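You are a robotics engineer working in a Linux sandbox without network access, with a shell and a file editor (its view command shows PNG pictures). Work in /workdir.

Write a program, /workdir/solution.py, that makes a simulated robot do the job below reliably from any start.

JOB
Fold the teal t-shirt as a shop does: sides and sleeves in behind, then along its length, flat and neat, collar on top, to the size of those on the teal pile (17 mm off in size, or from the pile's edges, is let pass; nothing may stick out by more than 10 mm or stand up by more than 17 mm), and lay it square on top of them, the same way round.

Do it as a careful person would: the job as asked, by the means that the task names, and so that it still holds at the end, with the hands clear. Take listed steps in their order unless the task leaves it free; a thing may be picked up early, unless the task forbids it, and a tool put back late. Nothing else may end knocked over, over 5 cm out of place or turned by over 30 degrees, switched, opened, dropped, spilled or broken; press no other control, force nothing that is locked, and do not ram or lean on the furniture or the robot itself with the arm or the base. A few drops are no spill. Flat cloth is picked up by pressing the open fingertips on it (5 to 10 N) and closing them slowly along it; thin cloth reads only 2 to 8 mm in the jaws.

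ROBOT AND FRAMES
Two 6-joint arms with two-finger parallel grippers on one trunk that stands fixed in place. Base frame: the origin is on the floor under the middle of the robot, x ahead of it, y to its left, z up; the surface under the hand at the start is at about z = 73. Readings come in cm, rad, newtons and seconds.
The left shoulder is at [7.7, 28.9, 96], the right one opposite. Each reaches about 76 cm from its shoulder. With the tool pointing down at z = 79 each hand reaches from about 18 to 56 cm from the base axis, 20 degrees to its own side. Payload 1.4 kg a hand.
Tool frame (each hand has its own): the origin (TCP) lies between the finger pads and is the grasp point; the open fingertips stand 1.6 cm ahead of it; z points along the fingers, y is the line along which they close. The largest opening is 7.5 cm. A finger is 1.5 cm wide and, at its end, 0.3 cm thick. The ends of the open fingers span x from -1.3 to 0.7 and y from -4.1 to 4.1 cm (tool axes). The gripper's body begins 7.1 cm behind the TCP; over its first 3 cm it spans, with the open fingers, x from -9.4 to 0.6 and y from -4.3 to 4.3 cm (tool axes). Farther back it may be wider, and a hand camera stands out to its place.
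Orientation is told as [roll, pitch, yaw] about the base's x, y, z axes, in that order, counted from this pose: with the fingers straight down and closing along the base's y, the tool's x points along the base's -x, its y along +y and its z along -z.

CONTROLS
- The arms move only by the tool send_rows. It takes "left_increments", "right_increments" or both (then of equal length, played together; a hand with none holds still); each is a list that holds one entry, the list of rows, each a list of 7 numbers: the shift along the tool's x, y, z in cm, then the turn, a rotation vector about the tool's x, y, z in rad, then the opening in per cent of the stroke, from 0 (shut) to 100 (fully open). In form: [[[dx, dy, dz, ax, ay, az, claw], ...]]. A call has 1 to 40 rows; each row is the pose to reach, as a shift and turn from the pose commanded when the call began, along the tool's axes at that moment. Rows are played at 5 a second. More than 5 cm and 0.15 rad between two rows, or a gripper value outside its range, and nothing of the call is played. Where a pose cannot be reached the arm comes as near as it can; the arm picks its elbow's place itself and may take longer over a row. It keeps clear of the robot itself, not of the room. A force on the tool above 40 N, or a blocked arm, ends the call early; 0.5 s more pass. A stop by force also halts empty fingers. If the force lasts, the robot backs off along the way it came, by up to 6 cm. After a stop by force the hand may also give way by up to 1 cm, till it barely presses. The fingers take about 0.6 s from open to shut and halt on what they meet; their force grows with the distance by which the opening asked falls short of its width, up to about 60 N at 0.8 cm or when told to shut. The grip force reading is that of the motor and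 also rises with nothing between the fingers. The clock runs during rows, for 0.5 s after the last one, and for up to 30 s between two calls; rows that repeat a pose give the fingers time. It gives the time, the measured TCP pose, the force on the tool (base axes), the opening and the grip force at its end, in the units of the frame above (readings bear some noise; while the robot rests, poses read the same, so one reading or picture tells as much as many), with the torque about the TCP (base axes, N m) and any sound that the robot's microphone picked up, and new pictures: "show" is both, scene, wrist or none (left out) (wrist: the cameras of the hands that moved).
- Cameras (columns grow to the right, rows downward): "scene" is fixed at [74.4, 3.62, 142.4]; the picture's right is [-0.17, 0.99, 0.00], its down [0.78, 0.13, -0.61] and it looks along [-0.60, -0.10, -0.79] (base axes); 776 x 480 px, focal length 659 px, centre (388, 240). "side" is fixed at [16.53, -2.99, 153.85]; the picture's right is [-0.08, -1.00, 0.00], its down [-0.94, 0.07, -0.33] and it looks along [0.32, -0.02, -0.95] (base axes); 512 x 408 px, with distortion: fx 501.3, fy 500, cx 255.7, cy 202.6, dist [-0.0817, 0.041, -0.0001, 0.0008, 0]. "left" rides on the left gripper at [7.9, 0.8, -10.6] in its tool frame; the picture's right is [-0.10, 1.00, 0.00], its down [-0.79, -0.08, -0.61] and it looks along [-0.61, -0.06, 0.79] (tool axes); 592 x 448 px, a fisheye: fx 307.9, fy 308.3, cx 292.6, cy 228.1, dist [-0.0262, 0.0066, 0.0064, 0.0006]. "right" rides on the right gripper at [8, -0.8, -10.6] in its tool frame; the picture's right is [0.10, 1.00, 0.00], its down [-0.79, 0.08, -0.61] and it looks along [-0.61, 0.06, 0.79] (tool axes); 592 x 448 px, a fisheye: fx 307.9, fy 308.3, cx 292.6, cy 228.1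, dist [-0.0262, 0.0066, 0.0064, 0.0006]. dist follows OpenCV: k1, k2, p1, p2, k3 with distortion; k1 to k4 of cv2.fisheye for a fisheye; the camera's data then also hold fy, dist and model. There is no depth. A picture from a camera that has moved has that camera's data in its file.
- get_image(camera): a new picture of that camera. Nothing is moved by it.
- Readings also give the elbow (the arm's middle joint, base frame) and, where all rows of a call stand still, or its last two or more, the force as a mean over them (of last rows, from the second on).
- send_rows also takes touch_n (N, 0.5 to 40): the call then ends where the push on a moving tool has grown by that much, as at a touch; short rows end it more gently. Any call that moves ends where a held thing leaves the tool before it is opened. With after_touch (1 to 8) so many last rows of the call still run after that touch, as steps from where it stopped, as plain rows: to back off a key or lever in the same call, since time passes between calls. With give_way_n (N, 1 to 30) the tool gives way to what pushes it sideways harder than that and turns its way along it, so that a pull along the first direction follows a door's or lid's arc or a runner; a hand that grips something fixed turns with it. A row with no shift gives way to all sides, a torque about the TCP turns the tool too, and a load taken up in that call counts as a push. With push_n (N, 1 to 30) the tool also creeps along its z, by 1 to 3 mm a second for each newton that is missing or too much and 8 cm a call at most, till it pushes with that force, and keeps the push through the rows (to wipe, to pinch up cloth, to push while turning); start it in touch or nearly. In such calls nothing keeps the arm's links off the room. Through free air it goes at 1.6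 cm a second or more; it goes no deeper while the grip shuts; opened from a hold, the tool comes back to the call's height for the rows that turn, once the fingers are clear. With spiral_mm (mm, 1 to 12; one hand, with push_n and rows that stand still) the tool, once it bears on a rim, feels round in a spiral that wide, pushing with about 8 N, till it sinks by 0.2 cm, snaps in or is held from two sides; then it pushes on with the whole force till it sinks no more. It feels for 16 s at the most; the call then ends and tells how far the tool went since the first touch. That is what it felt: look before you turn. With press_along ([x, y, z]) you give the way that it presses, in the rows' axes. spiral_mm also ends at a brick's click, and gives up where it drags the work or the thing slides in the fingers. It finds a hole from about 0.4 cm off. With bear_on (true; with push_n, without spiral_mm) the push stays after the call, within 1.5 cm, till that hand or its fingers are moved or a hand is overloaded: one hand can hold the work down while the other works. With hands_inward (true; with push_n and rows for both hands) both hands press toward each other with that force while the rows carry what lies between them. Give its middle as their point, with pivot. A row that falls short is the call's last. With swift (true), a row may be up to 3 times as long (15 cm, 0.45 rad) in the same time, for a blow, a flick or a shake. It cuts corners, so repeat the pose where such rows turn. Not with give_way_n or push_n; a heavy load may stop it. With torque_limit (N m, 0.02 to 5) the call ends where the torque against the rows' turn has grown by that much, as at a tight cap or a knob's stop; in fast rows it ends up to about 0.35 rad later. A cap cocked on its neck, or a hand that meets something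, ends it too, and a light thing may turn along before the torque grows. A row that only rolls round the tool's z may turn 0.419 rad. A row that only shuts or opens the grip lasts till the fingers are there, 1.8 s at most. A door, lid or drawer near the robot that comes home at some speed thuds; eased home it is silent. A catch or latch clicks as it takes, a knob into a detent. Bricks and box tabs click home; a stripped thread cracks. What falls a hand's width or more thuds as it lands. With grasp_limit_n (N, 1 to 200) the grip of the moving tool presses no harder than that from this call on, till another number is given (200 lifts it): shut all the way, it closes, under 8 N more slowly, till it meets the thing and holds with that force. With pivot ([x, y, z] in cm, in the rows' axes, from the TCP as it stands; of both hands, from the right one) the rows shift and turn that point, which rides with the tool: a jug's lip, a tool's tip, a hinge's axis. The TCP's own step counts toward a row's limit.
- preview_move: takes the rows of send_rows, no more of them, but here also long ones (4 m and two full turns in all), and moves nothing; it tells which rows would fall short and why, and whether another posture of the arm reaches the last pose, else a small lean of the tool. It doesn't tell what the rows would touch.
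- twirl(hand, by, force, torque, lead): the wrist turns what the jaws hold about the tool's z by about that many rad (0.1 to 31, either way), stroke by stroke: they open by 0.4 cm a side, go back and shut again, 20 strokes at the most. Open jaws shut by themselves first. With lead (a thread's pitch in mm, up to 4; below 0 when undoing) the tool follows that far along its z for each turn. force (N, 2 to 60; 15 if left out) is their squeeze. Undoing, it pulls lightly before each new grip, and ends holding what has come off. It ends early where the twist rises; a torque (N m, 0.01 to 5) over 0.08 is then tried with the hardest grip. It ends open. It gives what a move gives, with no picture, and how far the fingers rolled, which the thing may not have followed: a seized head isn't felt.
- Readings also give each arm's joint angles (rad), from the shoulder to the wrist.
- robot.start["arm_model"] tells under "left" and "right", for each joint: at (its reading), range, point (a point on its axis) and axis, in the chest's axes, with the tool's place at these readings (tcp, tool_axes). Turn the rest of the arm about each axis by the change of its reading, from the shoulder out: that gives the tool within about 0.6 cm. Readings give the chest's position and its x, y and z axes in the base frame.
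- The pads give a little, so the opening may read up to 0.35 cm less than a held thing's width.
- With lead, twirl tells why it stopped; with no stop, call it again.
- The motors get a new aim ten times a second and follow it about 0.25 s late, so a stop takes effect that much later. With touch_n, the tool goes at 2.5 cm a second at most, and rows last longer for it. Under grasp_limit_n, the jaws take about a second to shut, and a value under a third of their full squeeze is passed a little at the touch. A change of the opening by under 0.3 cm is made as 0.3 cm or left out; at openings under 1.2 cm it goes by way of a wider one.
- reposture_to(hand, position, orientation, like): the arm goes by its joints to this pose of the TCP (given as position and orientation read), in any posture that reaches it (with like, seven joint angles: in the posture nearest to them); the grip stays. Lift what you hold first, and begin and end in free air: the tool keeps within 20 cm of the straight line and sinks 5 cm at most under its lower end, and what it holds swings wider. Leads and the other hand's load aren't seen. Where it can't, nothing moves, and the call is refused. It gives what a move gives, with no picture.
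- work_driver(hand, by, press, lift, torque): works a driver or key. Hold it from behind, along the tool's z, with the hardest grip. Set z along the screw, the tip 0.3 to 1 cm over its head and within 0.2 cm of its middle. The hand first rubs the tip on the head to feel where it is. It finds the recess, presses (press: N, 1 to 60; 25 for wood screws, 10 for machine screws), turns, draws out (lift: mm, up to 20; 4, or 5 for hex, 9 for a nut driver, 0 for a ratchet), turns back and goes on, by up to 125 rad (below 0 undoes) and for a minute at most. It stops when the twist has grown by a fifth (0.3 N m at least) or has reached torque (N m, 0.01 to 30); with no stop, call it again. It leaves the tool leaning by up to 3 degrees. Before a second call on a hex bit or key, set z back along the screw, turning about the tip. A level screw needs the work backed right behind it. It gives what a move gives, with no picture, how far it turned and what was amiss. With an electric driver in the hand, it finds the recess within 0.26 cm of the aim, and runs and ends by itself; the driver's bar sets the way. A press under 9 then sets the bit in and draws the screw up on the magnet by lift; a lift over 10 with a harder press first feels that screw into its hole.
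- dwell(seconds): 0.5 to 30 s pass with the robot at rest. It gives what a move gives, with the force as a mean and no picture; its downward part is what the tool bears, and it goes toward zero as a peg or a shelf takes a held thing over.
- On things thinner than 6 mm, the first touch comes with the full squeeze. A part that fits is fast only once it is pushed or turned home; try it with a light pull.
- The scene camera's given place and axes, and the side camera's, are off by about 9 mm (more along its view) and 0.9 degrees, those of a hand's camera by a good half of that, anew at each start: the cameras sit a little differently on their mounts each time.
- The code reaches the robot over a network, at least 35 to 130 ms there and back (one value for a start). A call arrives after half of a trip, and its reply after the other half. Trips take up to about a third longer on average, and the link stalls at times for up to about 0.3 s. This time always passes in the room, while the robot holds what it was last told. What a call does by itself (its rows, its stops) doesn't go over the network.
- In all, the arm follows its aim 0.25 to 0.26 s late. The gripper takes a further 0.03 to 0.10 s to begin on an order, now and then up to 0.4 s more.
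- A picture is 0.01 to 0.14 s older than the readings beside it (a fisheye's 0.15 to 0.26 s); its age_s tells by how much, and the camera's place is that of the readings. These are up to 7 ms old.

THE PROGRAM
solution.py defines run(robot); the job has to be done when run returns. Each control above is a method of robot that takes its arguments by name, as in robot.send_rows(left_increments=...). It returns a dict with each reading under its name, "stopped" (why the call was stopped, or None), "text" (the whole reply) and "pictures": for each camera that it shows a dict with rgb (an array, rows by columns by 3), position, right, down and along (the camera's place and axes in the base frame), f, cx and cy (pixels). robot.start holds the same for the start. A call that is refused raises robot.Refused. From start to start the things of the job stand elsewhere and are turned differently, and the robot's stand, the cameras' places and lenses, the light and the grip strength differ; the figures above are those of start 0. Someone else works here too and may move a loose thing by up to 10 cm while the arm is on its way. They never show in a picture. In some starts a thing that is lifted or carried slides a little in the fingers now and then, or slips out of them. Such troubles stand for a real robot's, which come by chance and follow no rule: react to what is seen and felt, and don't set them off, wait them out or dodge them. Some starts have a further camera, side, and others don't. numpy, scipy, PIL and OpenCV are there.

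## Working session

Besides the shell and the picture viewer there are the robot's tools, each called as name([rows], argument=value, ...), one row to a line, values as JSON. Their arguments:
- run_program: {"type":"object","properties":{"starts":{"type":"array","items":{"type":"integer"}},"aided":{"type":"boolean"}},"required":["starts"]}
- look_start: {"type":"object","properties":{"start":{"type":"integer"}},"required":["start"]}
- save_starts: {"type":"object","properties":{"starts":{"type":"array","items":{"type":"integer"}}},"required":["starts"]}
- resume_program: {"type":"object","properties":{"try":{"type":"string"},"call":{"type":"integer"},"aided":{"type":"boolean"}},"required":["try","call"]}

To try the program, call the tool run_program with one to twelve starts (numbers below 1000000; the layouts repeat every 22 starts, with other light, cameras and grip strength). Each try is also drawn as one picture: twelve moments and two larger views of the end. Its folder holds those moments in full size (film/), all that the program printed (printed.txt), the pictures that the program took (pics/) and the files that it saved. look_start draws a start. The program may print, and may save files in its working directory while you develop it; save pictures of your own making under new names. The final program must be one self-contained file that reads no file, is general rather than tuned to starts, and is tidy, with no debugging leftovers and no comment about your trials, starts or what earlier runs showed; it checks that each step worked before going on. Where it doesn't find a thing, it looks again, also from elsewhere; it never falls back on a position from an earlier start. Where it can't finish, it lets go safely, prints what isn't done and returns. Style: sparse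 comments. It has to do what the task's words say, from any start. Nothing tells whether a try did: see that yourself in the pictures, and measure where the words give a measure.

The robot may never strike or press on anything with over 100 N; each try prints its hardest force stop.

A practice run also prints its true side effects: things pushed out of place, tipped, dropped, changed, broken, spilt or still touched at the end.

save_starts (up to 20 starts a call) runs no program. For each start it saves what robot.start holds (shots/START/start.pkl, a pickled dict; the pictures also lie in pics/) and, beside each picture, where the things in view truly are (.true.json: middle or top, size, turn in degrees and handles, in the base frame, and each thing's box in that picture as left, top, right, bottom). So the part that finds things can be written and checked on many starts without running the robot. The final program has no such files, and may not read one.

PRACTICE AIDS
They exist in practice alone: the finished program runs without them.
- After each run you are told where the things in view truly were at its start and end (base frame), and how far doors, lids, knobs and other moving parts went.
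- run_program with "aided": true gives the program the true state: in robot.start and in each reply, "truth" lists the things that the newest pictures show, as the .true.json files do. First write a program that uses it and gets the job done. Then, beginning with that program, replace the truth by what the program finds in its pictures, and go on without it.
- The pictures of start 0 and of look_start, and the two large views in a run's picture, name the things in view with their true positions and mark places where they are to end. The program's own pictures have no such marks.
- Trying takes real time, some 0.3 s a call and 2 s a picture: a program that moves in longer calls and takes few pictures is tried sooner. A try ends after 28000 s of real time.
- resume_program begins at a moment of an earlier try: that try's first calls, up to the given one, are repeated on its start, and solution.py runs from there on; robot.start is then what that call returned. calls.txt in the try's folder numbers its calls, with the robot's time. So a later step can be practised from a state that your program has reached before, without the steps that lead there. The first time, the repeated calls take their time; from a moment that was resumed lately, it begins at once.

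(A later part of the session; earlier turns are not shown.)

```bash
cd /workdir; for f in $(grep -l "^TUG" runs/*/log.txt); do echo == $f; grep -h "^TUG\|^PLACED\|^REL" $f | cut -c1-230; done | tail -150
```

```text
== runs/034_start0/log.txt
PLACED tow [-0.51 -0.5 ] -3.3
REL centre [-1.8, -1.1, 1.1] corners [[-11.1, 9.5, 1.4], [-11.9, -9.9, 0.1], [8.9, -11.0, 1.9], [8.7, 8.8, 1.2]] neck [9.9, -1.9, 0.1] hem [[6.6, 1.4, 0.8], [6.5, -4.8, 0.9]] top 3.2
TUG R want [0.48 0.43 0.46] plan [ 0.06 -0.13] 1.2 move [ 0.2  -0.28]
== runs/034_start100/log.txt
PLACED tow [ 0.41 -0.06] 4.1
REL centre [-1.9, -1.0, 1.3] corners [[9.4, 7.7, 1.0], [-10.4, 9.1, 1.3], [-12.3, -7.7, 1.6], [8.3, -11.0, 1.2]] neck [9.9, -2.1, 0.1] hem [[6.6, 0.0, 1.2], [5.6, -3.5, 1.2]] top 3.4
TUG R want [-0.4   0.21 -0.57] plan [-0.43  0.2 ] -3.9 move [-0.89  0.69]
PLACED R [ 0.06 -0.12] -0.2
REL centre [-2.3, -0.9, 1.2] corners [[9.5, 7.0, 1.0], [-10.2, 9.3, 1.0], [-12.9, -6.9, 1.8], [7.0, -11.9, 1.6]] neck [9.2, -2.8, 0.1] hem [[6.4, -0.3, 1.4], [5.5, -3.8, 1.3]] top 3.5
TUG L want [-0.06  0.11  0.03] plan [-0.09  0.08] -0.0 move [-0.08  0.09]
== runs/034_start129/log.txt
PLACED tow [-1.01  0.49] 4.4
REL centre [-1.5, -0.6, 1.2] corners [[6.5, 10.2, 0.4], [-12.3, 7.6, 1.9], [-9.6, -10.3, 1.1], [10.5, -9.0, 2.3]] neck [9.0, 1.9, 0.1] hem [[7.5, 1.4, 0.9], [7.1, -0.8, 1.3]] top 4.0
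TUG l want [ 0.98 -0.44 -0.61] plan [0.73 0.27] -4.3 move [1.18 0.36]
PLACED setback [-0.59  0.13] 4.3
REL centre [-1.4, -0.8, 1.2] corners [[6.4, 10.3, 0.3], [-11.8, 7.5, 1.8], [-9.5, -10.4, 1.1], [10.5, -8.9, 2.3]] neck [9.0, 1.9, 0.2] hem [[7.7, 1.3, 1.0], [7.2, -0.8, 1.4]] top 3.3
TUG l want [ 0.58 -0.05 -0.59] plan [0.59 0.21] -3.4 move [0.94 0.29]
PLACED l [ 0.04 -0.09] 1.8
REL centre [-1.4, -0.9, 1.2] corners [[6.5, 10.0, 0.3], [-11.2, 7.7, 2.1], [-9.6, -10.4, 1.0], [10.4, -9.1, 2.1]] neck [9.0, 1.8, 0.1] hem [[7.7, 1.2, 1.0], [7.2, -0.9, 1.4]] top 3.3
== runs/034_start149/log.txt
PLACED tow [-0.21 -0.91] -3.0
REL centre [-1.7, -1.4, 1.2] corners [[-10.9, 8.5, 1.0], [-11.9, -9.8, 2.1], [9.4, -10.3, 1.0], [9.5, 7.6, 0.1]] neck [10.5, -1.2, 0.1] hem [[6.1, -0.5, 1.0], [5.6, -4.6, 0.9]] top 3.1
TUG l want [0.17 0.83 0.42] plan [-0.15  0.76] -0.1 move [-0.15  0.76]
PLACED l [-0.09  0.21] 0.8
REL centre [-1.8, -1.1, 1.2] corners [[-11.1, 8.7, 1.7], [-11.7, -9.4, 2.5], [9.6, -9.6, 1.3], [9.5, 7.8, 0.8]] neck [10.3, -0.3, 0.1] hem [[6.1, -0.3, 0.9], [5.6, -4.5, 1.0]] top 3.3
TUG R want [ 0.09 -0.19 -0.11] plan [-0.03 -0.07] 0.2 move [-0.01 -0.1 ]
== runs/034_start175/log.txt
PLACED tow [-0.78 -1.48] -5.5
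REL centre [-1.7, -1.8, 1.0] corners [[-11.1, 8.0, 0.9], [-11.7, -10.8, 1.2], [9.0, -11.8, 0.7], [9.6, 7.4, 0.8]] neck [10.4, -1.9, 0.5] hem [[6.2, -1.0, 0.9], [6.2, -7.3, 0.9]] top 3.0
TUG l want [0.64 1.38 0.77] plan [-0.05  1.23] -1.1 move [0.06 1.25]
PLACED l [-0.21 -0.76] -3.4
REL centre [-1.6, -1.7, 1.0] corners [[-10.7, 8.2, 1.0], [-11.6, -10.8, 1.5], [9.2, -11.6, 0.8], [9.2, 8.2, 0.8]] neck [10.4, -1.5, 0.3] hem [[6.1, -0.9, 0.8], [6.2, -7.3, 0.9]] top 3.1
TUG L want [0.17 0.67 0.48] plan [-0.24  0.24] -0.1 move [-0.23  0.25]
== runs/034_start184/log.txt
PLACED tow [-1.47 -0.11] -5.2
REL centre [-2.4, -1.5, 1.2] corners [[8.3, 7.1, 0.5], [-10.4, 8.5, 2.4], [-13.0, -8.6, 1.3], [8.2, -10.7, 0.6]] neck [9.1, -2.0, 1.4] hem [[6.2, -1.5, 1.5], [4.1, -5.1, 0.8]] top 3.4
TUG r want [1.46 0.09 0.72] plan [ 1.13 -0.41] 6.5 move [ 1.81 -0.56]
PLACED r [-0.38 -0.57] 0.6
REL centre [-1.8, -1.8, 1.3] corners [[8.3, 7.2, 0.3], [-10.8, 7.5, 1.8], [-11.1, -10.0, 1.5], [9.5, -10.3, 1.2]] neck [9.7, -1.7, 1.6] hem [[6.5, -0.8, 1.0], [4.9, -5.1, 0.8]] top 3.3
TUG L want [ 0.39  0.59 -0.08] plan [0.13 0.32] -2.8 move [0.46 0.66]
PLACED L [-0.65 -0.61] -2.0
REL centre [-1.9, -1.8, 1.3] corners [[8.1, 7.3, 0.4], [-10.7, 7.9, 1.4], [-11.6, -9.7, 1.6], [9.1, -10.6, 0.5]] neck [9.6, -1.8, 1.5] hem [[6.4, -0.8, 1.0], [4.8, -5.2, 0.8]] top 3.5
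== runs/034_start207/log.txt
PLACED tow [-0.81 -0.56] -3.4
REL centre [-2.7, -0.7, 1.2] corners [[7.3, 8.8, 0.5], [-11.5, 8.6, 0.5], [-12.2, -9.9, 2.0], [8.3, -11.0, 2.0]] neck [9.1, -2.0, 0.1] hem [[5.9, 0.9, 0.9], [5.7, -4.3, 1.4]] top 3.7
TUG r want [0.78 0.5  0.47] plan [ 0.55 -0.2 ] 3.2 move [ 0.88 -0.27]
PLACED r [-0.49 -0.36] -1.1
REL centre [-2.5, -0.7, 1.2] corners [[7.4, 8.7, 0.5], [-11.6, 8.5, 0.6], [-11.8, -9.4, 1.4], [8.7, -11.0, 1.6]] neck [9.2, -2.0, 0.1] hem [[5.9, 0.9, 1.0], [5.9, -4.4, 1.2]] top 3.8
TUG L want [0.48 0.33 0.16] plan [0.06 0.12] -1.1 move [0.19 0.27]
== runs/034_start235/log.txt
PLACED tow [-2.18 -1.46] -7.6
REL centre [-2.6, -1.5, 1.2] corners [[7.8, 7.9, 0.9], [-11.8, 7.8, 1.1], [-12.6, -9.7, 0.2], [7.8, -11.9, 1.7]] neck [9.0, -3.0, 0.1] hem [[5.4, -1.5, 1.3], [5.6, -5.4, 1.6]] top 3.5
TUG r want [1.98 1.51 1.05] plan [ 1.28 -0.47] 7.4 move [ 2.06 -0.63]
PLACED r [-1.26 -1.74] -3.3
REL centre [-2.2, -1.8, 1.2] corners [[7.9, 8.1, 0.9], [-11.9, 7.2, 1.3], [-11.7, -10.4, 0.8], [8.7, -11.6, 1.2]] neck [9.2, -2.7, 0.1] hem [[5.6, -1.4, 1.3], [5.9, -5.5, 1.4]] top 3.5
TUG l want [1.16 1.71 0.47] plan [0.4  1.55] -3.9 move [0.81 1.63]
PLACED l [-0.74 -0.66] -3.6
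REL centre [-2.0, -1.2, 1.1] corners [[8.3, 9.1, 0.4], [-11.2, 7.8, 1.1], [-11.9, -9.8, 1.5], [8.8, -11.0, 1.6]] neck [9.5, -1.8, 0.1] hem [[5.7, -1.3, 1.3], [5.9, -5.4, 1.5]] top 3.5
== runs/034_start247/log.txt
PLACED tow [-0.9  -0.54] -3.1
REL centre [-2.0, -1.1, 1.2] corners [[-11.7, 7.6, 1.4], [-12.0, -9.5, 2.7], [8.7, -10.8, 1.4], [9.1, 6.7, 0.2]] neck [10.1, -1.3, 0.1] hem [[5.7, -0.5, 0.9], [5.6, -4.2, 0.9]] top 3.3
TUG r want [0.88 0.5  0.43] plan [ 0.58 -0.21] 3.4 move [ 0.94 -0.29]
PLACED r [-0.32 -1.07] -2.2
REL centre [-1.8, -1.3, 1.1] corners [[-11.7, 7.1, 1.5], [-11.1, -10.1, 2.5], [8.8, -11.0, 1.2], [9.1, 6.7, 0.2]] neck [10.0, -1.3, 0.1] hem [[5.8, -0.4, 0.9], [5.8, -4.1, 0.9]] top 3.5
TUG l want [0.28 1.02 0.31] plan [-0.04  0.95] -0.9 move [0.05 0.97]
PLACED l [-0.29 -0.15] -0.5
REL centre [-1.8, -1.1, 1.1] corners [[-10.9, 8.1, 1.8], [-11.3, -9.8, 2.7], [8.9, -10.6, 1.4], [9.0, 7.9, 1.6]] neck [10.0, -0.7, 0.1] hem [[5.8, -0.4, 0.9], [5.8, -4.1, 0.9]] top 3.4
== runs/034_start25/log.txt
PLACED tow [-0.87  0.24] -0.5
REL centre [-2.0, -0.4, 1.2] corners [[8.2, 8.6, 0.0], [-11.5, 8.3, 1.6], [-11.8, -9.1, 1.3], [8.6, -10.2, 2.2]] neck [9.5, -0.4, 0.1] hem [[7.2, 1.3, 0.9], [6.3, -3.2, 0.8]] top 3.1
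TUG r want [ 0.87 -0.24  0.06] plan [ 0.56 -0.21] 3.3 move [ 0.91 -0.28]
PLACED r [-0.46  0.14] 3.0
REL centre [-1.5, -0.6, 1.2] corners [[8.1, 8.8, 0.0], [-11.6, 7.5, 1.6], [-10.3, -10.0, 1.2], [9.0, -10.4, 1.9]] neck [9.7, -0.2, 0.1] hem [[7.3, 1.5, 0.9], [6.7, -3.0, 0.8]] top 3.6
TUG L want [ 0.45 -0.08 -0.41] plan [0.11 0.23] -2.1 move [0.36 0.5 ]
== runs/034_start48/log.txt
PLACED tow [-0.89 -1.14] -4.7
REL centre [-1.4, -1.7, 1.0] corners [[8.8, 7.8, 1.2], [-10.4, 8.2, 1.7], [-11.7, -10.2, 0.2], [8.8, -12.0, 1.8]] neck [9.9, -1.8, 0.1] hem [[7.3, -0.7, 0.8], [7.1, -6.3, 0.9]] top 3.1
TUG l want [0.8  1.07 0.65] plan [0.13 0.93] -1.8 move [0.31 0.97]
PLACED l [-0.56 -0.45] -3.1
REL centre [-1.4, -1.3, 1.0] corners [[8.8, 8.5, 0.8], [-10.2, 8.5, 1.7], [-11.7, -9.9, 0.7], [8.6, -11.4, 1.5]] neck [9.9, -1.3, 0.1] hem [[7.4, -0.6, 0.9], [7.1, -6.2, 0.9]] top 3.0
TUG R want [0.54 0.39 0.44] plan [ 0.07 -0.15] 1.4 move [ 0.23 -0.32]
== runs/034_start77/log.txt
PLACED tow [-1.66  0.01] -0.3
REL centre [-1.7, -1.2, 1.1] corners [[7.2, 9.1, 1.2], [-10.6, 9.2, 1.8], [-10.6, -10.2, -0.2], [8.7, -10.7, -0.4]] neck [8.4, -2.3, 1.6] hem [[7.9, 0.1, 0.6], [8.3, -4.5, 0.9]] top 3.2
TUG r want [ 1.66 -0.01  0.05] plan [ 0.96 -0.35] 5.5 move [ 1.54 -0.47]
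== runs/035_start126/log.txt
PLACED tow [0.4  1.38] 5.2 edges [ 1.05 -0.25  1.48  2.89]
REL centre [-1.3, 1.1, 1.2] corners [[8.1, 11.7, 1.4], [-12.3, 7.9, 0.7], [-9.8, -8.9, 0.6], [11.0, -6.4, 2.2]] neck [10.5, 2.9, 0.1] hem [[6.3, 2.5, 0.8], [7.4, -0.1, 0.8]] top 3.0
TUG -1 [[-8.7, -6.3], [-9.5, -6.7], [-10.4, -7.2]]
PLACED tug [-0.31  0.72] 4.0 edges [1.29 0.44 0.81 2.04]
REL centre [-1.9, 0.6, 1.1] corners [[8.1, 10.8, 1.8], [-12.5, 7.9, 0.7], [-10.6, -9.1, 1.3], [9.9, -7.8, 2.0]] neck [9.9, 1.8, 0.1] hem [[5.8, 1.8, 0.8], [6.7, -0.9, 0.8]] top 2.9
PLACED pat-middle [-0.21  0.62] 4.0 edges [1.16 0.53 0.86 1.92]
REL centre [-1.9, 0.6, 1.1] corners [[8.1, 10.8, 1.8], [-12.5, 7.9, 0.7], [-10.6, -9.1, 1.3], [10.0, -7.8, 1.8]] neck [9.9, 1.8, 0.1] hem [[5.8, 1.8, 0.9], [6.7, -0.9, 0.8]] top 2.9
PLACED pat-crease [-0.29  0.8 ] 3.8 edges [1.23 0.34 0.83 2.08]
REL centre [-1.9, 0.6, 1.1] corners [[8.1, 10.9, 1.7], [-12.6, 7.9, 0.6], [-10.5, -9.1, 1.2], [9.9, -7.8, 1.9]] neck [9.9, 1.8, 0.1] hem [[5.8, 1.8, 0.9], [6.7, -0.9, 0.8]] top 2.9
== runs/035_start2/log.txt
PLACED tow [0.72 1.72] 11.9 edges [0.84 0.53 2.38 3.83]
REL centre [-0.2, 1.6, 1.1] corners [[7.6, 13.8, -0.5], [-11.9, 8.6, 1.9], [-7.5, -9.4, 2.2], [13.2, -3.4, 1.8]] neck [11.3, 5.8, -0.1] hem [[7.2, 5.1, 0.9], [8.0, -0.1, 1.1]] top 3.2
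TUG -1 [[-5.5, -7.0], [-7.0, -7.3], [-8.6, -7.6]]
PLACED tug [-0.26  0.78] 6.3 edges [1.22 0.82 0.84 2.74]
REL centre [-1.6, 0.7, 1.2] corners [[7.9, 12.2, 1.0], [-12.2, 9.2, 1.5], [-9.6, -9.6, 1.0], [10.4, -6.8, 1.1]] neck [10.2, 3.2, 0.1] hem [[6.3, 3.4, 0.9], [6.3, -2.0, 1.2]] top 3.1
PLACED pat-middle [-0.15  1.38] 11.4 edges [1.12 0.6  1.26 2.8 ]
REL centre [-1.6, 0.7, 1.1] corners [[7.9, 12.2, 1.1], [-12.2, 9.2, 1.5], [-9.6, -9.6, 1.0], [10.4, -6.6, 1.2]] neck [10.2, 3.2, 0.1] hem [[6.2, 3.3, 0.9], [6.2, -2.1, 1.0]] top 3.1
PLACED pat-crease [-0.21  0.93] 6.2 edges [1.29 0.6  1.02 2.83]
REL centre [-1.6, 0.7, 1.1] corners [[7.9, 12.2, 1.1], [-12.2, 9.2, 1.4], [-9.6, -9.6, 0.6], [10.4, -6.6, 1.2]] neck [10.2, 3.2, 0.1] hem [[6.2, 3.4, 0.9], [6.2, -2.1, 1.0]] top 3.1
== runs/035_start73/log.txt
PLACED tow [0.4  1.83] 9.7 edges [0.88 0.14 1.92 3.67]
REL centre [-0.5, 1.7, 1.0] corners [[7.5, 13.2, -1.1], [-12.0, 8.6, 2.1], [-8.6, -9.6, 1.3], [12.8, -4.6, 1.7]] neck [11.5, 3.9, 0.0] hem [[6.6, 5.6, 0.8], [8.5, -1.3, 0.9]] top 3.0
TUG -1 [[-6.8, -6.7], [-8.0, -7.2], [-9.2, -7.6]]
PLACED tug [-0.73  1.05] 6.9 edges [1.91 0.22 0.58 3.02]
REL centre [-2.0, 0.7, 1.1] corners [[7.0, 12.0, 0.6], [-12.9, 8.4, 1.7], [-10.6, -9.7, 1.3], [10.7, -6.8, 1.7]] neck [10.1, 2.0, 0.1] hem [[5.3, 4.2, 0.8], [6.7, -3.1, 0.9]] top 3.1
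PLACED pat-crease [-0.85  1.31] 7.3 edges [ 2.   -0.08  0.47  3.28]
REL centre [-2.0, 0.7, 1.1] corners [[6.8, 12.2, 0.5], [-13.0, 8.3, 1.6], [-10.8, -9.7, 1.0], [10.6, -6.7, 1.7]] neck [10.0, 2.0, 0.1] hem [[5.3, 4.2, 0.8], [6.7, -3.1, 0.9]] top 3.0
PLACED pat-middle [-0.87  0.98] 7.1 edges [1.93 0.25 0.44 2.97]
REL centre [-2.0, 0.7, 1.0] corners [[6.8, 12.2, 0.5], [-13.0, 8.3, 1.7], [-10.8, -9.7, 1.1], [10.6, -6.7, 1.7]] neck [10.0, 2.0, 0.1] hem [[5.3, 4.2, 0.8], [6.7, -3.1, 0.9]] top 3.0
== runs/035_start76/log.txt
PLACED tow [0.34 1.17] 4.1 edges [ 0.67 -0.42  1.83  2.44]
REL centre [-0.0, 1.0, 1.3] corners [[9.6, 11.1, 0.8], [-10.2, 9.0, 1.4], [-8.9, -8.2, 1.3], [12.6, -6.5, 1.7]] neck [11.8, 2.0, -0.1] hem [[7.9, 3.7, 0.9], [8.0, -1.3, 1.1]] top 3.4
TUG -1 [[-6.6, -5.9], [-7.3, -6.5], [-7.9, -7.1]]
PLACED tug [0.23 0.28] 5.8 edges [0.61 0.75 1.72 2.06]
REL centre [-0.6, 0.2, 1.2] corners [[9.3, 10.4, 1.1], [-10.7, 8.2, 1.5], [-10.1, -8.8, 1.1], [11.6, -7.8, 1.9]] neck [11.2, 1.0, 0.1] hem [[7.5, 3.1, 0.9], [7.6, -2.0, 1.0]] top 3.3
PLACED pat-middle [0.52 0.4 ] 5.2 edges [0.38 0.64 2.02 2.13]
REL centre [-0.6, 0.2, 1.2] corners [[9.3, 10.4, 1.1], [-10.7, 8.2, 1.6], [-10.0, -8.8, 1.3], [11.7, -7.7, 1.8]] neck [11.3, 0.9, 0.1] hem [[7.5, 3.1, 0.9], [7.6, -2.0, 1.0]] top 3.3
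PLACED pat-crease [0.42 0.37] 5.6 edges [0.53 0.64 2.   2.15]
REL centre [-0.6, 0.2, 1.2] corners [[9.2, 10.4, 1.0], [-10.7, 8.2, 1.4], [-10.2, -9.0, 0.9], [11.7, -7.7, 1.9]] neck [11.3, 1.0, 0.1] hem [[7.4, 3.1, 0.9], [7.6, -2.0, 1.0]] top 3.2
== runs/036_start128/log.txt
PLACED tow [ 0.93 -0.41] -4.2 edges [-0.34  2.54  1.67  0.41]
REL centre [-0.6, -0.3, 1.2] corners [[-10.2, 8.9, 1.9], [-10.9, -8.4, 2.4], [9.6, -10.2, 2.8], [10.4, 8.2, 2.2]] neck [10.6, -1.1, 0.1] hem [[8.1, 0.8, 0.7], [7.7, -4.9, 0.9]] top 3.4
TUG 1 [[-7.8, 7.1], [-8.8, 6.9], [-9.9, 6.8]]
PLACED tug [ 0.09 -0.65] 1.1 edges [0.21 2.03 0.34 0.98]
REL centre [-1.3, -0.5, 1.2] corners [[-11.7, 7.5, 1.8], [-10.9, -9.4, 2.3], [9.6, -9.5, 2.9], [8.6, 9.2, 2.2]] neck [9.7, -0.1, 0.1] hem [[7.2, 1.6, 0.7], [7.3, -4.4, 0.9]] top 3.4
PLACED pat [-0.1  -0.63] 1.5 edges [0.31 1.94 0.12 1.13]
REL centre [-1.3, -0.5, 1.2] corners [[-11.8, 7.4, 1.7], [-11.2, -9.5, 1.6], [9.6, -9.5, 2.9], [8.6, 9.3, 2.2]] neck [9.7, -0.1, 0.1] hem [[7.3, 1.7, 0.7], [7.4, -4.3, 0.9]] top 3.4
== runs/036_start281/log.txt
PLACED tow [ 0.49 -0.77] -1.6 edges [0.34 2.71 1.28 0.69]
REL centre [-0.8, -0.7, 1.2] corners [[-9.9, 8.8, 1.8], [-11.1, -9.7, 1.4], [9.9, -10.5, 1.6], [9.9, 9.5, 0.9]] neck [11.5, -1.3, -0.1] hem [[7.1, 0.3, 0.9], [6.6, -4.1, 0.9]] top 3.1
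TUG 1 [[-8.5, 6.6], [-9.1, 7.1], [-9.7, 7.5]]
PLACED tug [ 0.43 -0.69] -0.0 edges [0.27 2.39 1.24 1.12]
REL centre [-1.2, -0.6, 1.2] corners [[-10.7, 8.4, 1.8], [-11.3, -9.6, 1.3], [9.9, -10.0, 1.9], [8.9, 10.1, 1.0]] neck [10.8, -0.6, 0.1] hem [[6.9, 0.5, 0.9], [6.4, -4.0, 0.8]] top 3.1
PLACED pat [ 0.09 -0.53] -0.1 edges [0.57 2.24 0.86 1.31]
REL centre [-1.2, -0.6, 1.1] corners [[-10.7, 8.6, 1.6], [-11.6, -9.6, 1.1], [9.8, -10.1, 1.9], [8.9, 10.1, 1.0]] neck [10.8, -0.6, 0.1] hem [[6.9, 0.5, 0.9], [6.4, -4.0, 0.8]] top 3.0
```

```bash
cd /workdir; cat src/b_vision.py; ls src; cat mk.sh
```

```text
def pixels(picture, points):
    """Where points given in a fisheye camera's own axes lie in its picture."""
    x, y, z = np.moveaxis(points, -1, 0)
    r = np.hypot(x, y) + 1e-9
    angle = np.minimum(np.arctan2(r, z), 1.5)
    scale = angle * np.polyval(np.r_[picture['dist'][3::-1], 1], angle ** 2) / r
    return np.stack([picture['cx'] + picture['f'] * x * scale, picture['cy'] + picture['fy'] * y * scale], -1)


def peak(score):
    """Column, row and height of the highest inner point of an array, between the cells."""
    row, col = np.add(np.unravel_index(score[1:-1, 1:-1].argmax(), np.subtract(score.shape, 2)), 1)

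    def between(a, b, c):
        return np.clip((a - c) / (2 * (a - 2 * b + c) - 1e-9), -1, 1)

    return (col + between(*score[row, col - 1:col + 2]), row + between(*score[row - 1:row + 2, col]),
            score[row, col])


def fingertip(rgb, near, side, reach=26):
    corners = np.array([(-2, 1.5), (0, 0), (2.5, 0.5), (6.5, 16), (8, 50), (-33, 50), (-26, 38)])
    wedge = np.zeros((256, 240), np.uint8)
    cv2.fillPoly(wedge, [((corners * [side, 1] + [30.5, 14.5]) * 4 - 0.5).round().astype(np.int32)], 255)
    wedge = cv2.resize(wedge, (60, 64), interpolation=cv2.INTER_AREA).astype(np.float32)
    wedge = cv2.GaussianBlur(wedge, (0, 0), 0.8)[4:44, 8:52]
    x, y = near.round().astype(int)
    dark = -np.log(rgb[y - 10 - reach:y + 30 + reach, x - 22 - reach:x + 22 + reach, 1].astype(np.float32) + 8)
    col, row, score = peak(cv2.matchTemplate(dark, wedge, cv2.TM_CCOEFF_NORMED))
    return np.array([x + col - reach, y + row - reach]) if score > 0.7 else None


class View:
    """A hand camera's picture, sorted by colour, with the pose of the hand that took it."""

    def __init__(self, picture, arm):
        self.picture, self.arm, self.q = picture, arm, arm.q.copy()
        self.tip, self.R = arm.pose()
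        self.lens, self.moved, self.agreement = arm.lens, np.zeros(6), 0.
        red, green, blue = np.moveaxis(cv2.GaussianBlur(picture['rgb'].astype(np.float32), (0, 0), 0.8) + 3, -1, 0)
        tint, cool = np.log(green / red), np.log(blue / green)
        top = ground((20, 76), (-46, 66), TABLE, 0.7)
        t, c, g = (self.on(image, top) for image in (tint, cool, green))
        top = (t - c > 0.1) & (c < -0.06) & (c > -0.45) & (t > -0.2) & (t < 0.25) & (g > 35)
        t, c, g = (np.median(x[top]) for x in (t, c, g)) if top.any() else (0.05, -0.2, 120)
        self.tint, cool, self.red = tint - t, cool - c, np.log(red)
        self.teal = (self.tint > 0.19) & (cool > 0.03) & (green > 18)
        self.table = (np.abs(self.tint) < 0.1) & (np.abs(cool) < 0.085) & (green > 22)
        self.lit = self.table & (green > 0.4 * g)
        self.print = (self.tint < 0.19) & (cool > 0.06) & (red > 0.4 * g)

    @property
    def eye(self):
        return self.tip + self.R @ self.lens

    def project(self, points):
        return pixels(self.picture, (points - self.eye) @ self.R @ self.arm.lens_axes)

    def sample(self, image, at, order=1):
        return map_coordinates(image.astype(np.float32), [at[..., 1], at[..., 0]], order=order, cval=0)

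    def on(self, image, points):
        return self.sample(image, self.project(points))

    def move(self, step):
        self.tip, self.R, self.moved = self.tip + step[:3], mat(step[3:]) @ self.R, self.moved + step


class Shape:
    """Corners in a frame, each free to give a little, and the points between them that a camera can see."""

    def __init__(self, frame, nominal, give, mix):
        self.frame, self.nominal, self.give, self.mix = frame, nominal, give, mix
        self.offset = np.zeros_like(nominal)

    @property
    def corners(self):
        return self.nominal + self.offset

    def move(self, step):
        self.frame = Frame(self.frame.o + [step[0], step[1], 0], self.frame.yaw + step[2])
        self.offset = self.offset + step[3:].reshape(2, -1).T

    def fit(self, views, reaches, doubt=(0.4, 1.5)):
        """Adjust the shape and the hands' poses (in doubt by so many cm and degrees) to what the views show."""
        size = 3 + self.offset.size
        spread = np.r_[10., 10., 0.3, self.give.T.ravel(), np.tile(np.repeat([doubt[0], rad(doubt[1])], 3), len(views))]
        for reach in reaches:
            matches = [self.match(view, reach) for view in views]
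            for _ in range(3):
                normal = np.diag(spread ** -2.)
                pull = np.concatenate([np.zeros(3), self.offset.T.ravel()] + [v.moved for v in views]) / spread ** 2
                for i, (view, (index, seen, across)) in enumerate(zip(views, matches)):
                    points = self.points(view)[index]
                    miss, *nudged = (((view.project(points + d) - seen) * across).sum(1)
                                     for d in np.vstack([np.zeros(3), 0.01 * np.eye(3)]))
                    slope = (np.stack(nudged, 1) - miss[:, None]) / 0.01
                    J = np.zeros((len(index), len(spread)))
                    J[:, :size] = np.c_[slope[:, :2], np.cross(points - self.frame.o, slope)[:, 2],
                                        (slope @ self.frame.u)[:, None] * self.mix[index],
                                        (slope @ self.frame.v)[:, None] * self.mix[index]]
                    J[:, size + 6 * i:size + 6 * i + 6] = -np.c_[slope, np.cross(points - view.tip, slope)]
                    weight = 1 / ((reach / 6 + 0.3) ** 2 + 0.06 ** 2 * (slope ** 2).sum(1) + miss ** 2)
                    normal += J.T @ (weight[:, None] * J)
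                    pull += J.T @ (weight * miss)
                step = -np.linalg.solve(normal, pull)
                self.move(step[:size])
                for view, part in zip(views, step[size:].reshape(-1, 6)):
                    view.move(part)
        for view in views:
            view.agreement = self.agreement(view)
        return self


class Outline(Shape):
    """The shirt's outline at one of the STAGES."""

    def __init__(self, stage, frame):
        left, right = STAGES[stage]
        table = np.array(left + [(u, -v, *rest) for u, v, *rest in right[-2:0:-1]])
        self.stage, count, mix, self.side = stage, len(table), [], []
        for i in range(count):
            parts = max(1, round(np.linalg.norm(table[(i + 1) % count, :2] - table[i, :2])))
            for k in (np.arange(parts) + 0.5) / parts:
                mix.append((1 - k) * np.eye(count)[i] + k * np.eye(count)[(i + 1) % count])
                self.side.append(i)
        super().__init__(frame, table[:, :2], table[:, 2:4], np.array(mix))
        self.radius = (self.mix @ table[:, 4])[:, None]
        self.used = np.ones(len(mix), bool)

    def normals(self):
        along = (np.roll(self.corners, -1, 0) - self.corners)[self.side]
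        along /= np.linalg.norm(along, axis=1)[:, None]
        return np.outer(along[:, 0], self.frame.v) - np.outer(along[:, 1], self.frame.u)

    def points(self, view):
        """Where the lines of sight graze the rounded edge."""
        out = self.normals()
        core = self.frame(*(self.mix @ self.corners).T) + self.radius * (UP - out)
        across, down = ((core - view.eye) * out).sum(1)[:, None], (core - view.eye)[:, 2:]
        return core + self.radius * (across * UP - down * out) / np.hypot(across, down)

    def across(self, view):
        points, out = self.points(view), self.normals()
        at = view.project(points)
        along = view.project(points + 0.1 * np.cross(out, UP)) - at
        across = np.c_[along[:, 1], -along[:, 0]] / (np.linalg.norm(along, axis=1)[:, None] + 1e-9)
        return at, across * np.sign(((view.project(points + 0.1 * out) - at) * across).sum(1))[:, None]

    def match(self, view, reach):
        """The nearest steps from teal to table, across the outline."""
        at, across = self.across(view)
        s = np.arange(-reach - 4., reach + 5.)
        line = at[:, None] + s[None, :, None] * across[:, None]
        tint, teal, table = view.sample(view.tint, line), *(view.sample(m, line, 0) > 0 for m in (view.teal, view.table))
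        edge = teal[:, 1:-7] & teal[:, 2:-6] & teal[:, 4:-4] & ~teal[:, 5:-3] & table[:, 7:-1] & table[:, 8:]
        index = np.flatnonzero(edge.any(1) & self.used)
        k = np.where(edge[index], np.abs(s[4:-4]), np.inf).argmin(1) + 4
        near = tint[index[:, None], k[:, None] + np.arange(-3, 5)]
        inside, outside = near[:, :2].mean(1)[:, None], near[:, 6:].mean(1)[:, None]
        offset = s[k] - 1.5 + np.clip((near[:, 2:6] - outside) / (inside - outside + 1e-6), 0, 1).sum(1)
        return index, at[index] + offset[:, None] * across[index], across[index]

    def agreement(self, view):
        """The share of the outline in sight that lies on an edge."""
        at, across = self.across(view)
        clear = self.used.copy()
        for s in (-12, -6, 6, 12):
            clear &= view.sample(view.teal | view.lit, at + s * across, 0) > 0
        return clear[self.match(view, 6)[0]].sum() / (clear.sum() + 3)

    def edge(self, u, sign):
        """How far to one side the outline lies at u, below the sleeves."""
        corners = self.corners[(self.nominal[:, 1] * sign > 9) & (self.nominal[:, 1] * sign < 17)]
        corners = corners[corners[:, 0].argsort()]
        return sign * np.interp(u, *corners.T)

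    def axis(self, near, far):
        """The frame midway between the sides, from u = near to far."""
        u = np.linspace(near, far, 7)
        slope, v = np.polyfit(u, (self.edge(u, 1) - self.edge(u, -1)) / 2, 1)
        return Frame(self.frame(0, v), self.frame.yaw + np.arctan(slope))

    def middle(self):
        """The frame at the middle of the folded shirt."""
        axis = self.axis(CREASE, 42)
        return axis.at((self.end(axis, 0) + axis.local(self.neck())[0] + CENTRE + HALF_LENGTH - NECK) / 2, 0)

    def end(self, frame, v):
        """Where the near end lies along a frame, at v."""
        corners = frame.local(self.frame(*self.corners[self.nominal[:, 0] == self.nominal[0, 0]].T))
        corners = corners[corners[:, 1].argsort()]
        return np.interp(v, corners[:, 1], corners[:, 0])

    def neck(self):
        return self.frame(*self.offset[self.nominal[:, 0] >= NECK].mean(0) + [NECK, 0])

    def near(self, u, v):
        """How far the outline has given next to a point."""
        return (self.mix @ self.offset)[np.linalg.norm(self.mix @ self.nominal - [u, v], axis=1).argmin()]


class Print(Shape):
    """The dots on a folded shirt."""

    def __init__(self, frame):
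        super().__init__(frame, DOTS, np.full(DOTS.shape, 0.03), np.eye(len(DOTS)))

    def points(self, view):
        return self.frame(*self.corners.T, -DOT_DEPTHS)

    def match(self, view, reach, cell=0.1):
        half = round(1.25 * DOT_RADIUS / cell)
        r = np.hypot(*np.mgrid[-half:half + 1, -half:half + 1]) * cell
        disc = cv2.GaussianBlur((r < DOT_RADIUS).astype(np.float32), (0, 0), 1.5)
        span = half + round(min(1.6, 0.4 + reach / 10) / cell)
        v, u = np.meshgrid(*[np.arange(-span, span + 1) * cell] * 2)
        index, seen = [], []
        for i, dot in enumerate(self.points(view)):
            patch = Frame(dot, self.frame.yaw)
            at = view.project(patch(u, v))
            col, row, score = peak(cv2.matchTemplate(view.sample(view.red, at), disc, cv2.TM_CCOEFF_NORMED))
            around = np.s_[round(row):round(row) + 2 * half + 1, round(col):round(col) + 2 * half + 1]
            if score > 0.7 and view.sample(view.teal | view.print, at[around]).mean() > 0.85:
                index += [i, i]
                seen += [view.project(patch((row + half - span) * cell, (col + half - span) * cell))] * 2
        return np.array(index, int), np.reshape(seen, (-1, 2)), np.tile(np.eye(2), (len(index) // 2, 1))

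    def agreement(self, view):
        return len(self.match(view, 2)[0]) / DOTS.size


def polygon(corners, yaw, half, cell):
    """A mask with x down and y across whose middle cell is the origin of the corners."""
    mask = np.zeros((2 * half + 1, 2 * half + 1), np.uint8)
    at = Frame(np.zeros(3), yaw)(*np.transpose(corners))[:, 1::-1] / cell + half
    cv2.fillPoly(mask, [(at * 16).round().astype(np.int32)], 255, cv2.LINE_AA, 4)
    return mask.astype(np.float32) / 255


def ground(xs, ys, z, cell):
    x, y = np.meshgrid(np.arange(*xs, cell), np.arange(*ys, cell), indexing='ij')
    return np.dstack([x, y, np.full(x.shape, z)])


def cloth_map(views, grid, pile):
    """1 where the views show teal and -1 where they show the table, and the print; the pile is left out."""
    teal, table, dots = (sum(v.on(getattr(v, name), grid) for v in views) for name in ('teal', 'lit', 'print'))
    apart = (np.abs(pile.local(grid)) > [HALF_LENGTH + 3, HALF_WIDTH + 3]).any(-1)
    return (teal - table) / np.maximum(teal + table, 1) * apart, dots / len(views) * apart


def box(near, far, half):
    return np.array([(near, half), (far, half), (far, -half), (near, -half)])


def search(grid, yaws, layers):
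    """The best score and frame; layers(yaw) gives pairs of a map over the grid and a mask to lay on it."""
    found = []
    for yaw in yaws:
        score = sum(cv2.filter2D(image.astype(np.float32), -1, mask, borderType=cv2.BORDER_CONSTANT)
                    for image, mask in layers(yaw))
        at = np.unravel_index(score.argmax(), score.shape)
        found.append((score[at], Frame(grid[at], yaw)))
    return max(found, key=lambda pair: pair[0])


def find_shirt(views, pile, stages=STAGES):
    """The stage and place that cover most teal and least table; the print tells a folded shirt's way round."""
    grid = ground((5, 95), (-55, 70), TABLE + 1, 1.)
    cloth, dots = cloth_map(views, grid, pile)
    best, shirt = 200, None
    for stage in stages:
        folded = stage == 'packet'
        middle = CENTRE if folded else MIDDLE
        corners = Outline(stage, None).nominal - [middle, 0]

        def layers(yaw):
            yield cloth, polygon(corners, yaw, 31, 1.)
            if folded:
                yield dots, polygon(box(-10, 1, 7), yaw, 15, 1.) - polygon(box(1, 12, 7), yaw, 15, 1.)

        score, frame = search(grid, rad(np.arange(-180, 180, 4) if folded else np.arange(-48, 49, 3)), layers)
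        if score > best:
            best, shirt = score, Outline(stage, frame.at(-middle, 0, -1))
    return shirt


def misfit(shirt, views, pile):
    """The area of cloth outside the outline and of bare table inside it."""
    local = ground((-12, 58), (-35, 35), 0., 0.5)
    cloth, _ = cloth_map(views, shirt.frame(local[..., 0], local[..., 1], 0.5), pile)
    inside = polygon(shirt.corners - [23, 0], 0., 70, 0.5)[:-1, :-1] > 0.5
    outside, inside = (~binary_dilation(m, iterations=4) for m in (inside, ~inside))
    return 0.25 * ((cloth[outside] > 0.9).sum() + (cloth[inside] < -0.9).sum())


def find_print(view, near, radius, turn):
    """The middle of a folded shirt's top, if its print is seen within radius and turn (degrees) of the frame near."""
    cell, span = 0.5, np.array([-1, 1]) * (radius + 12)
    grid = ground(near.o[0] + span, near.o[1] + span, near.o[2] - DOT_DEPTHS.mean(), cell)
    teal, table, dots = (view.on(m, grid) for m in (view.teal, view.table, view.print))
    ring = DOT_RADIUS * np.array([(np.cos(a), np.sin(a)) for a in np.arange(12) * np.pi / 6])

    def layers(yaw):
        spots = sum(polygon(dot + ring, yaw, 30, cell) for dot in DOTS)
        plain = polygon(box(1 - HALF_LENGTH, HALF_LENGTH - 1, HALF_WIDTH - 1), yaw, 30, cell) - spots
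        return (dots - teal, spots / spots.sum()), (teal - table - dots, plain / plain.sum())

    score, frame = search(grid, near.yaw + rad(np.arange(-turn, turn + 1, 3)), layers)
    return frame.at(0, 0, DOT_DEPTHS.mean()) if score > 0.8 else None


a_head.py
b_vision.py
c_job.py
dbg.py
x0.py
x1.py
x10.py
x11.py
x12.py
x13.py
x2.py
x3.py
x4.py
x5.py
x6.py
x7.py
x8.py
x9.py
xb.py
#!/bin/bash
cd /workdir/src; cat a_head.py b_vision.py c_job.py dbg.py "$@" > ../solution.py
```

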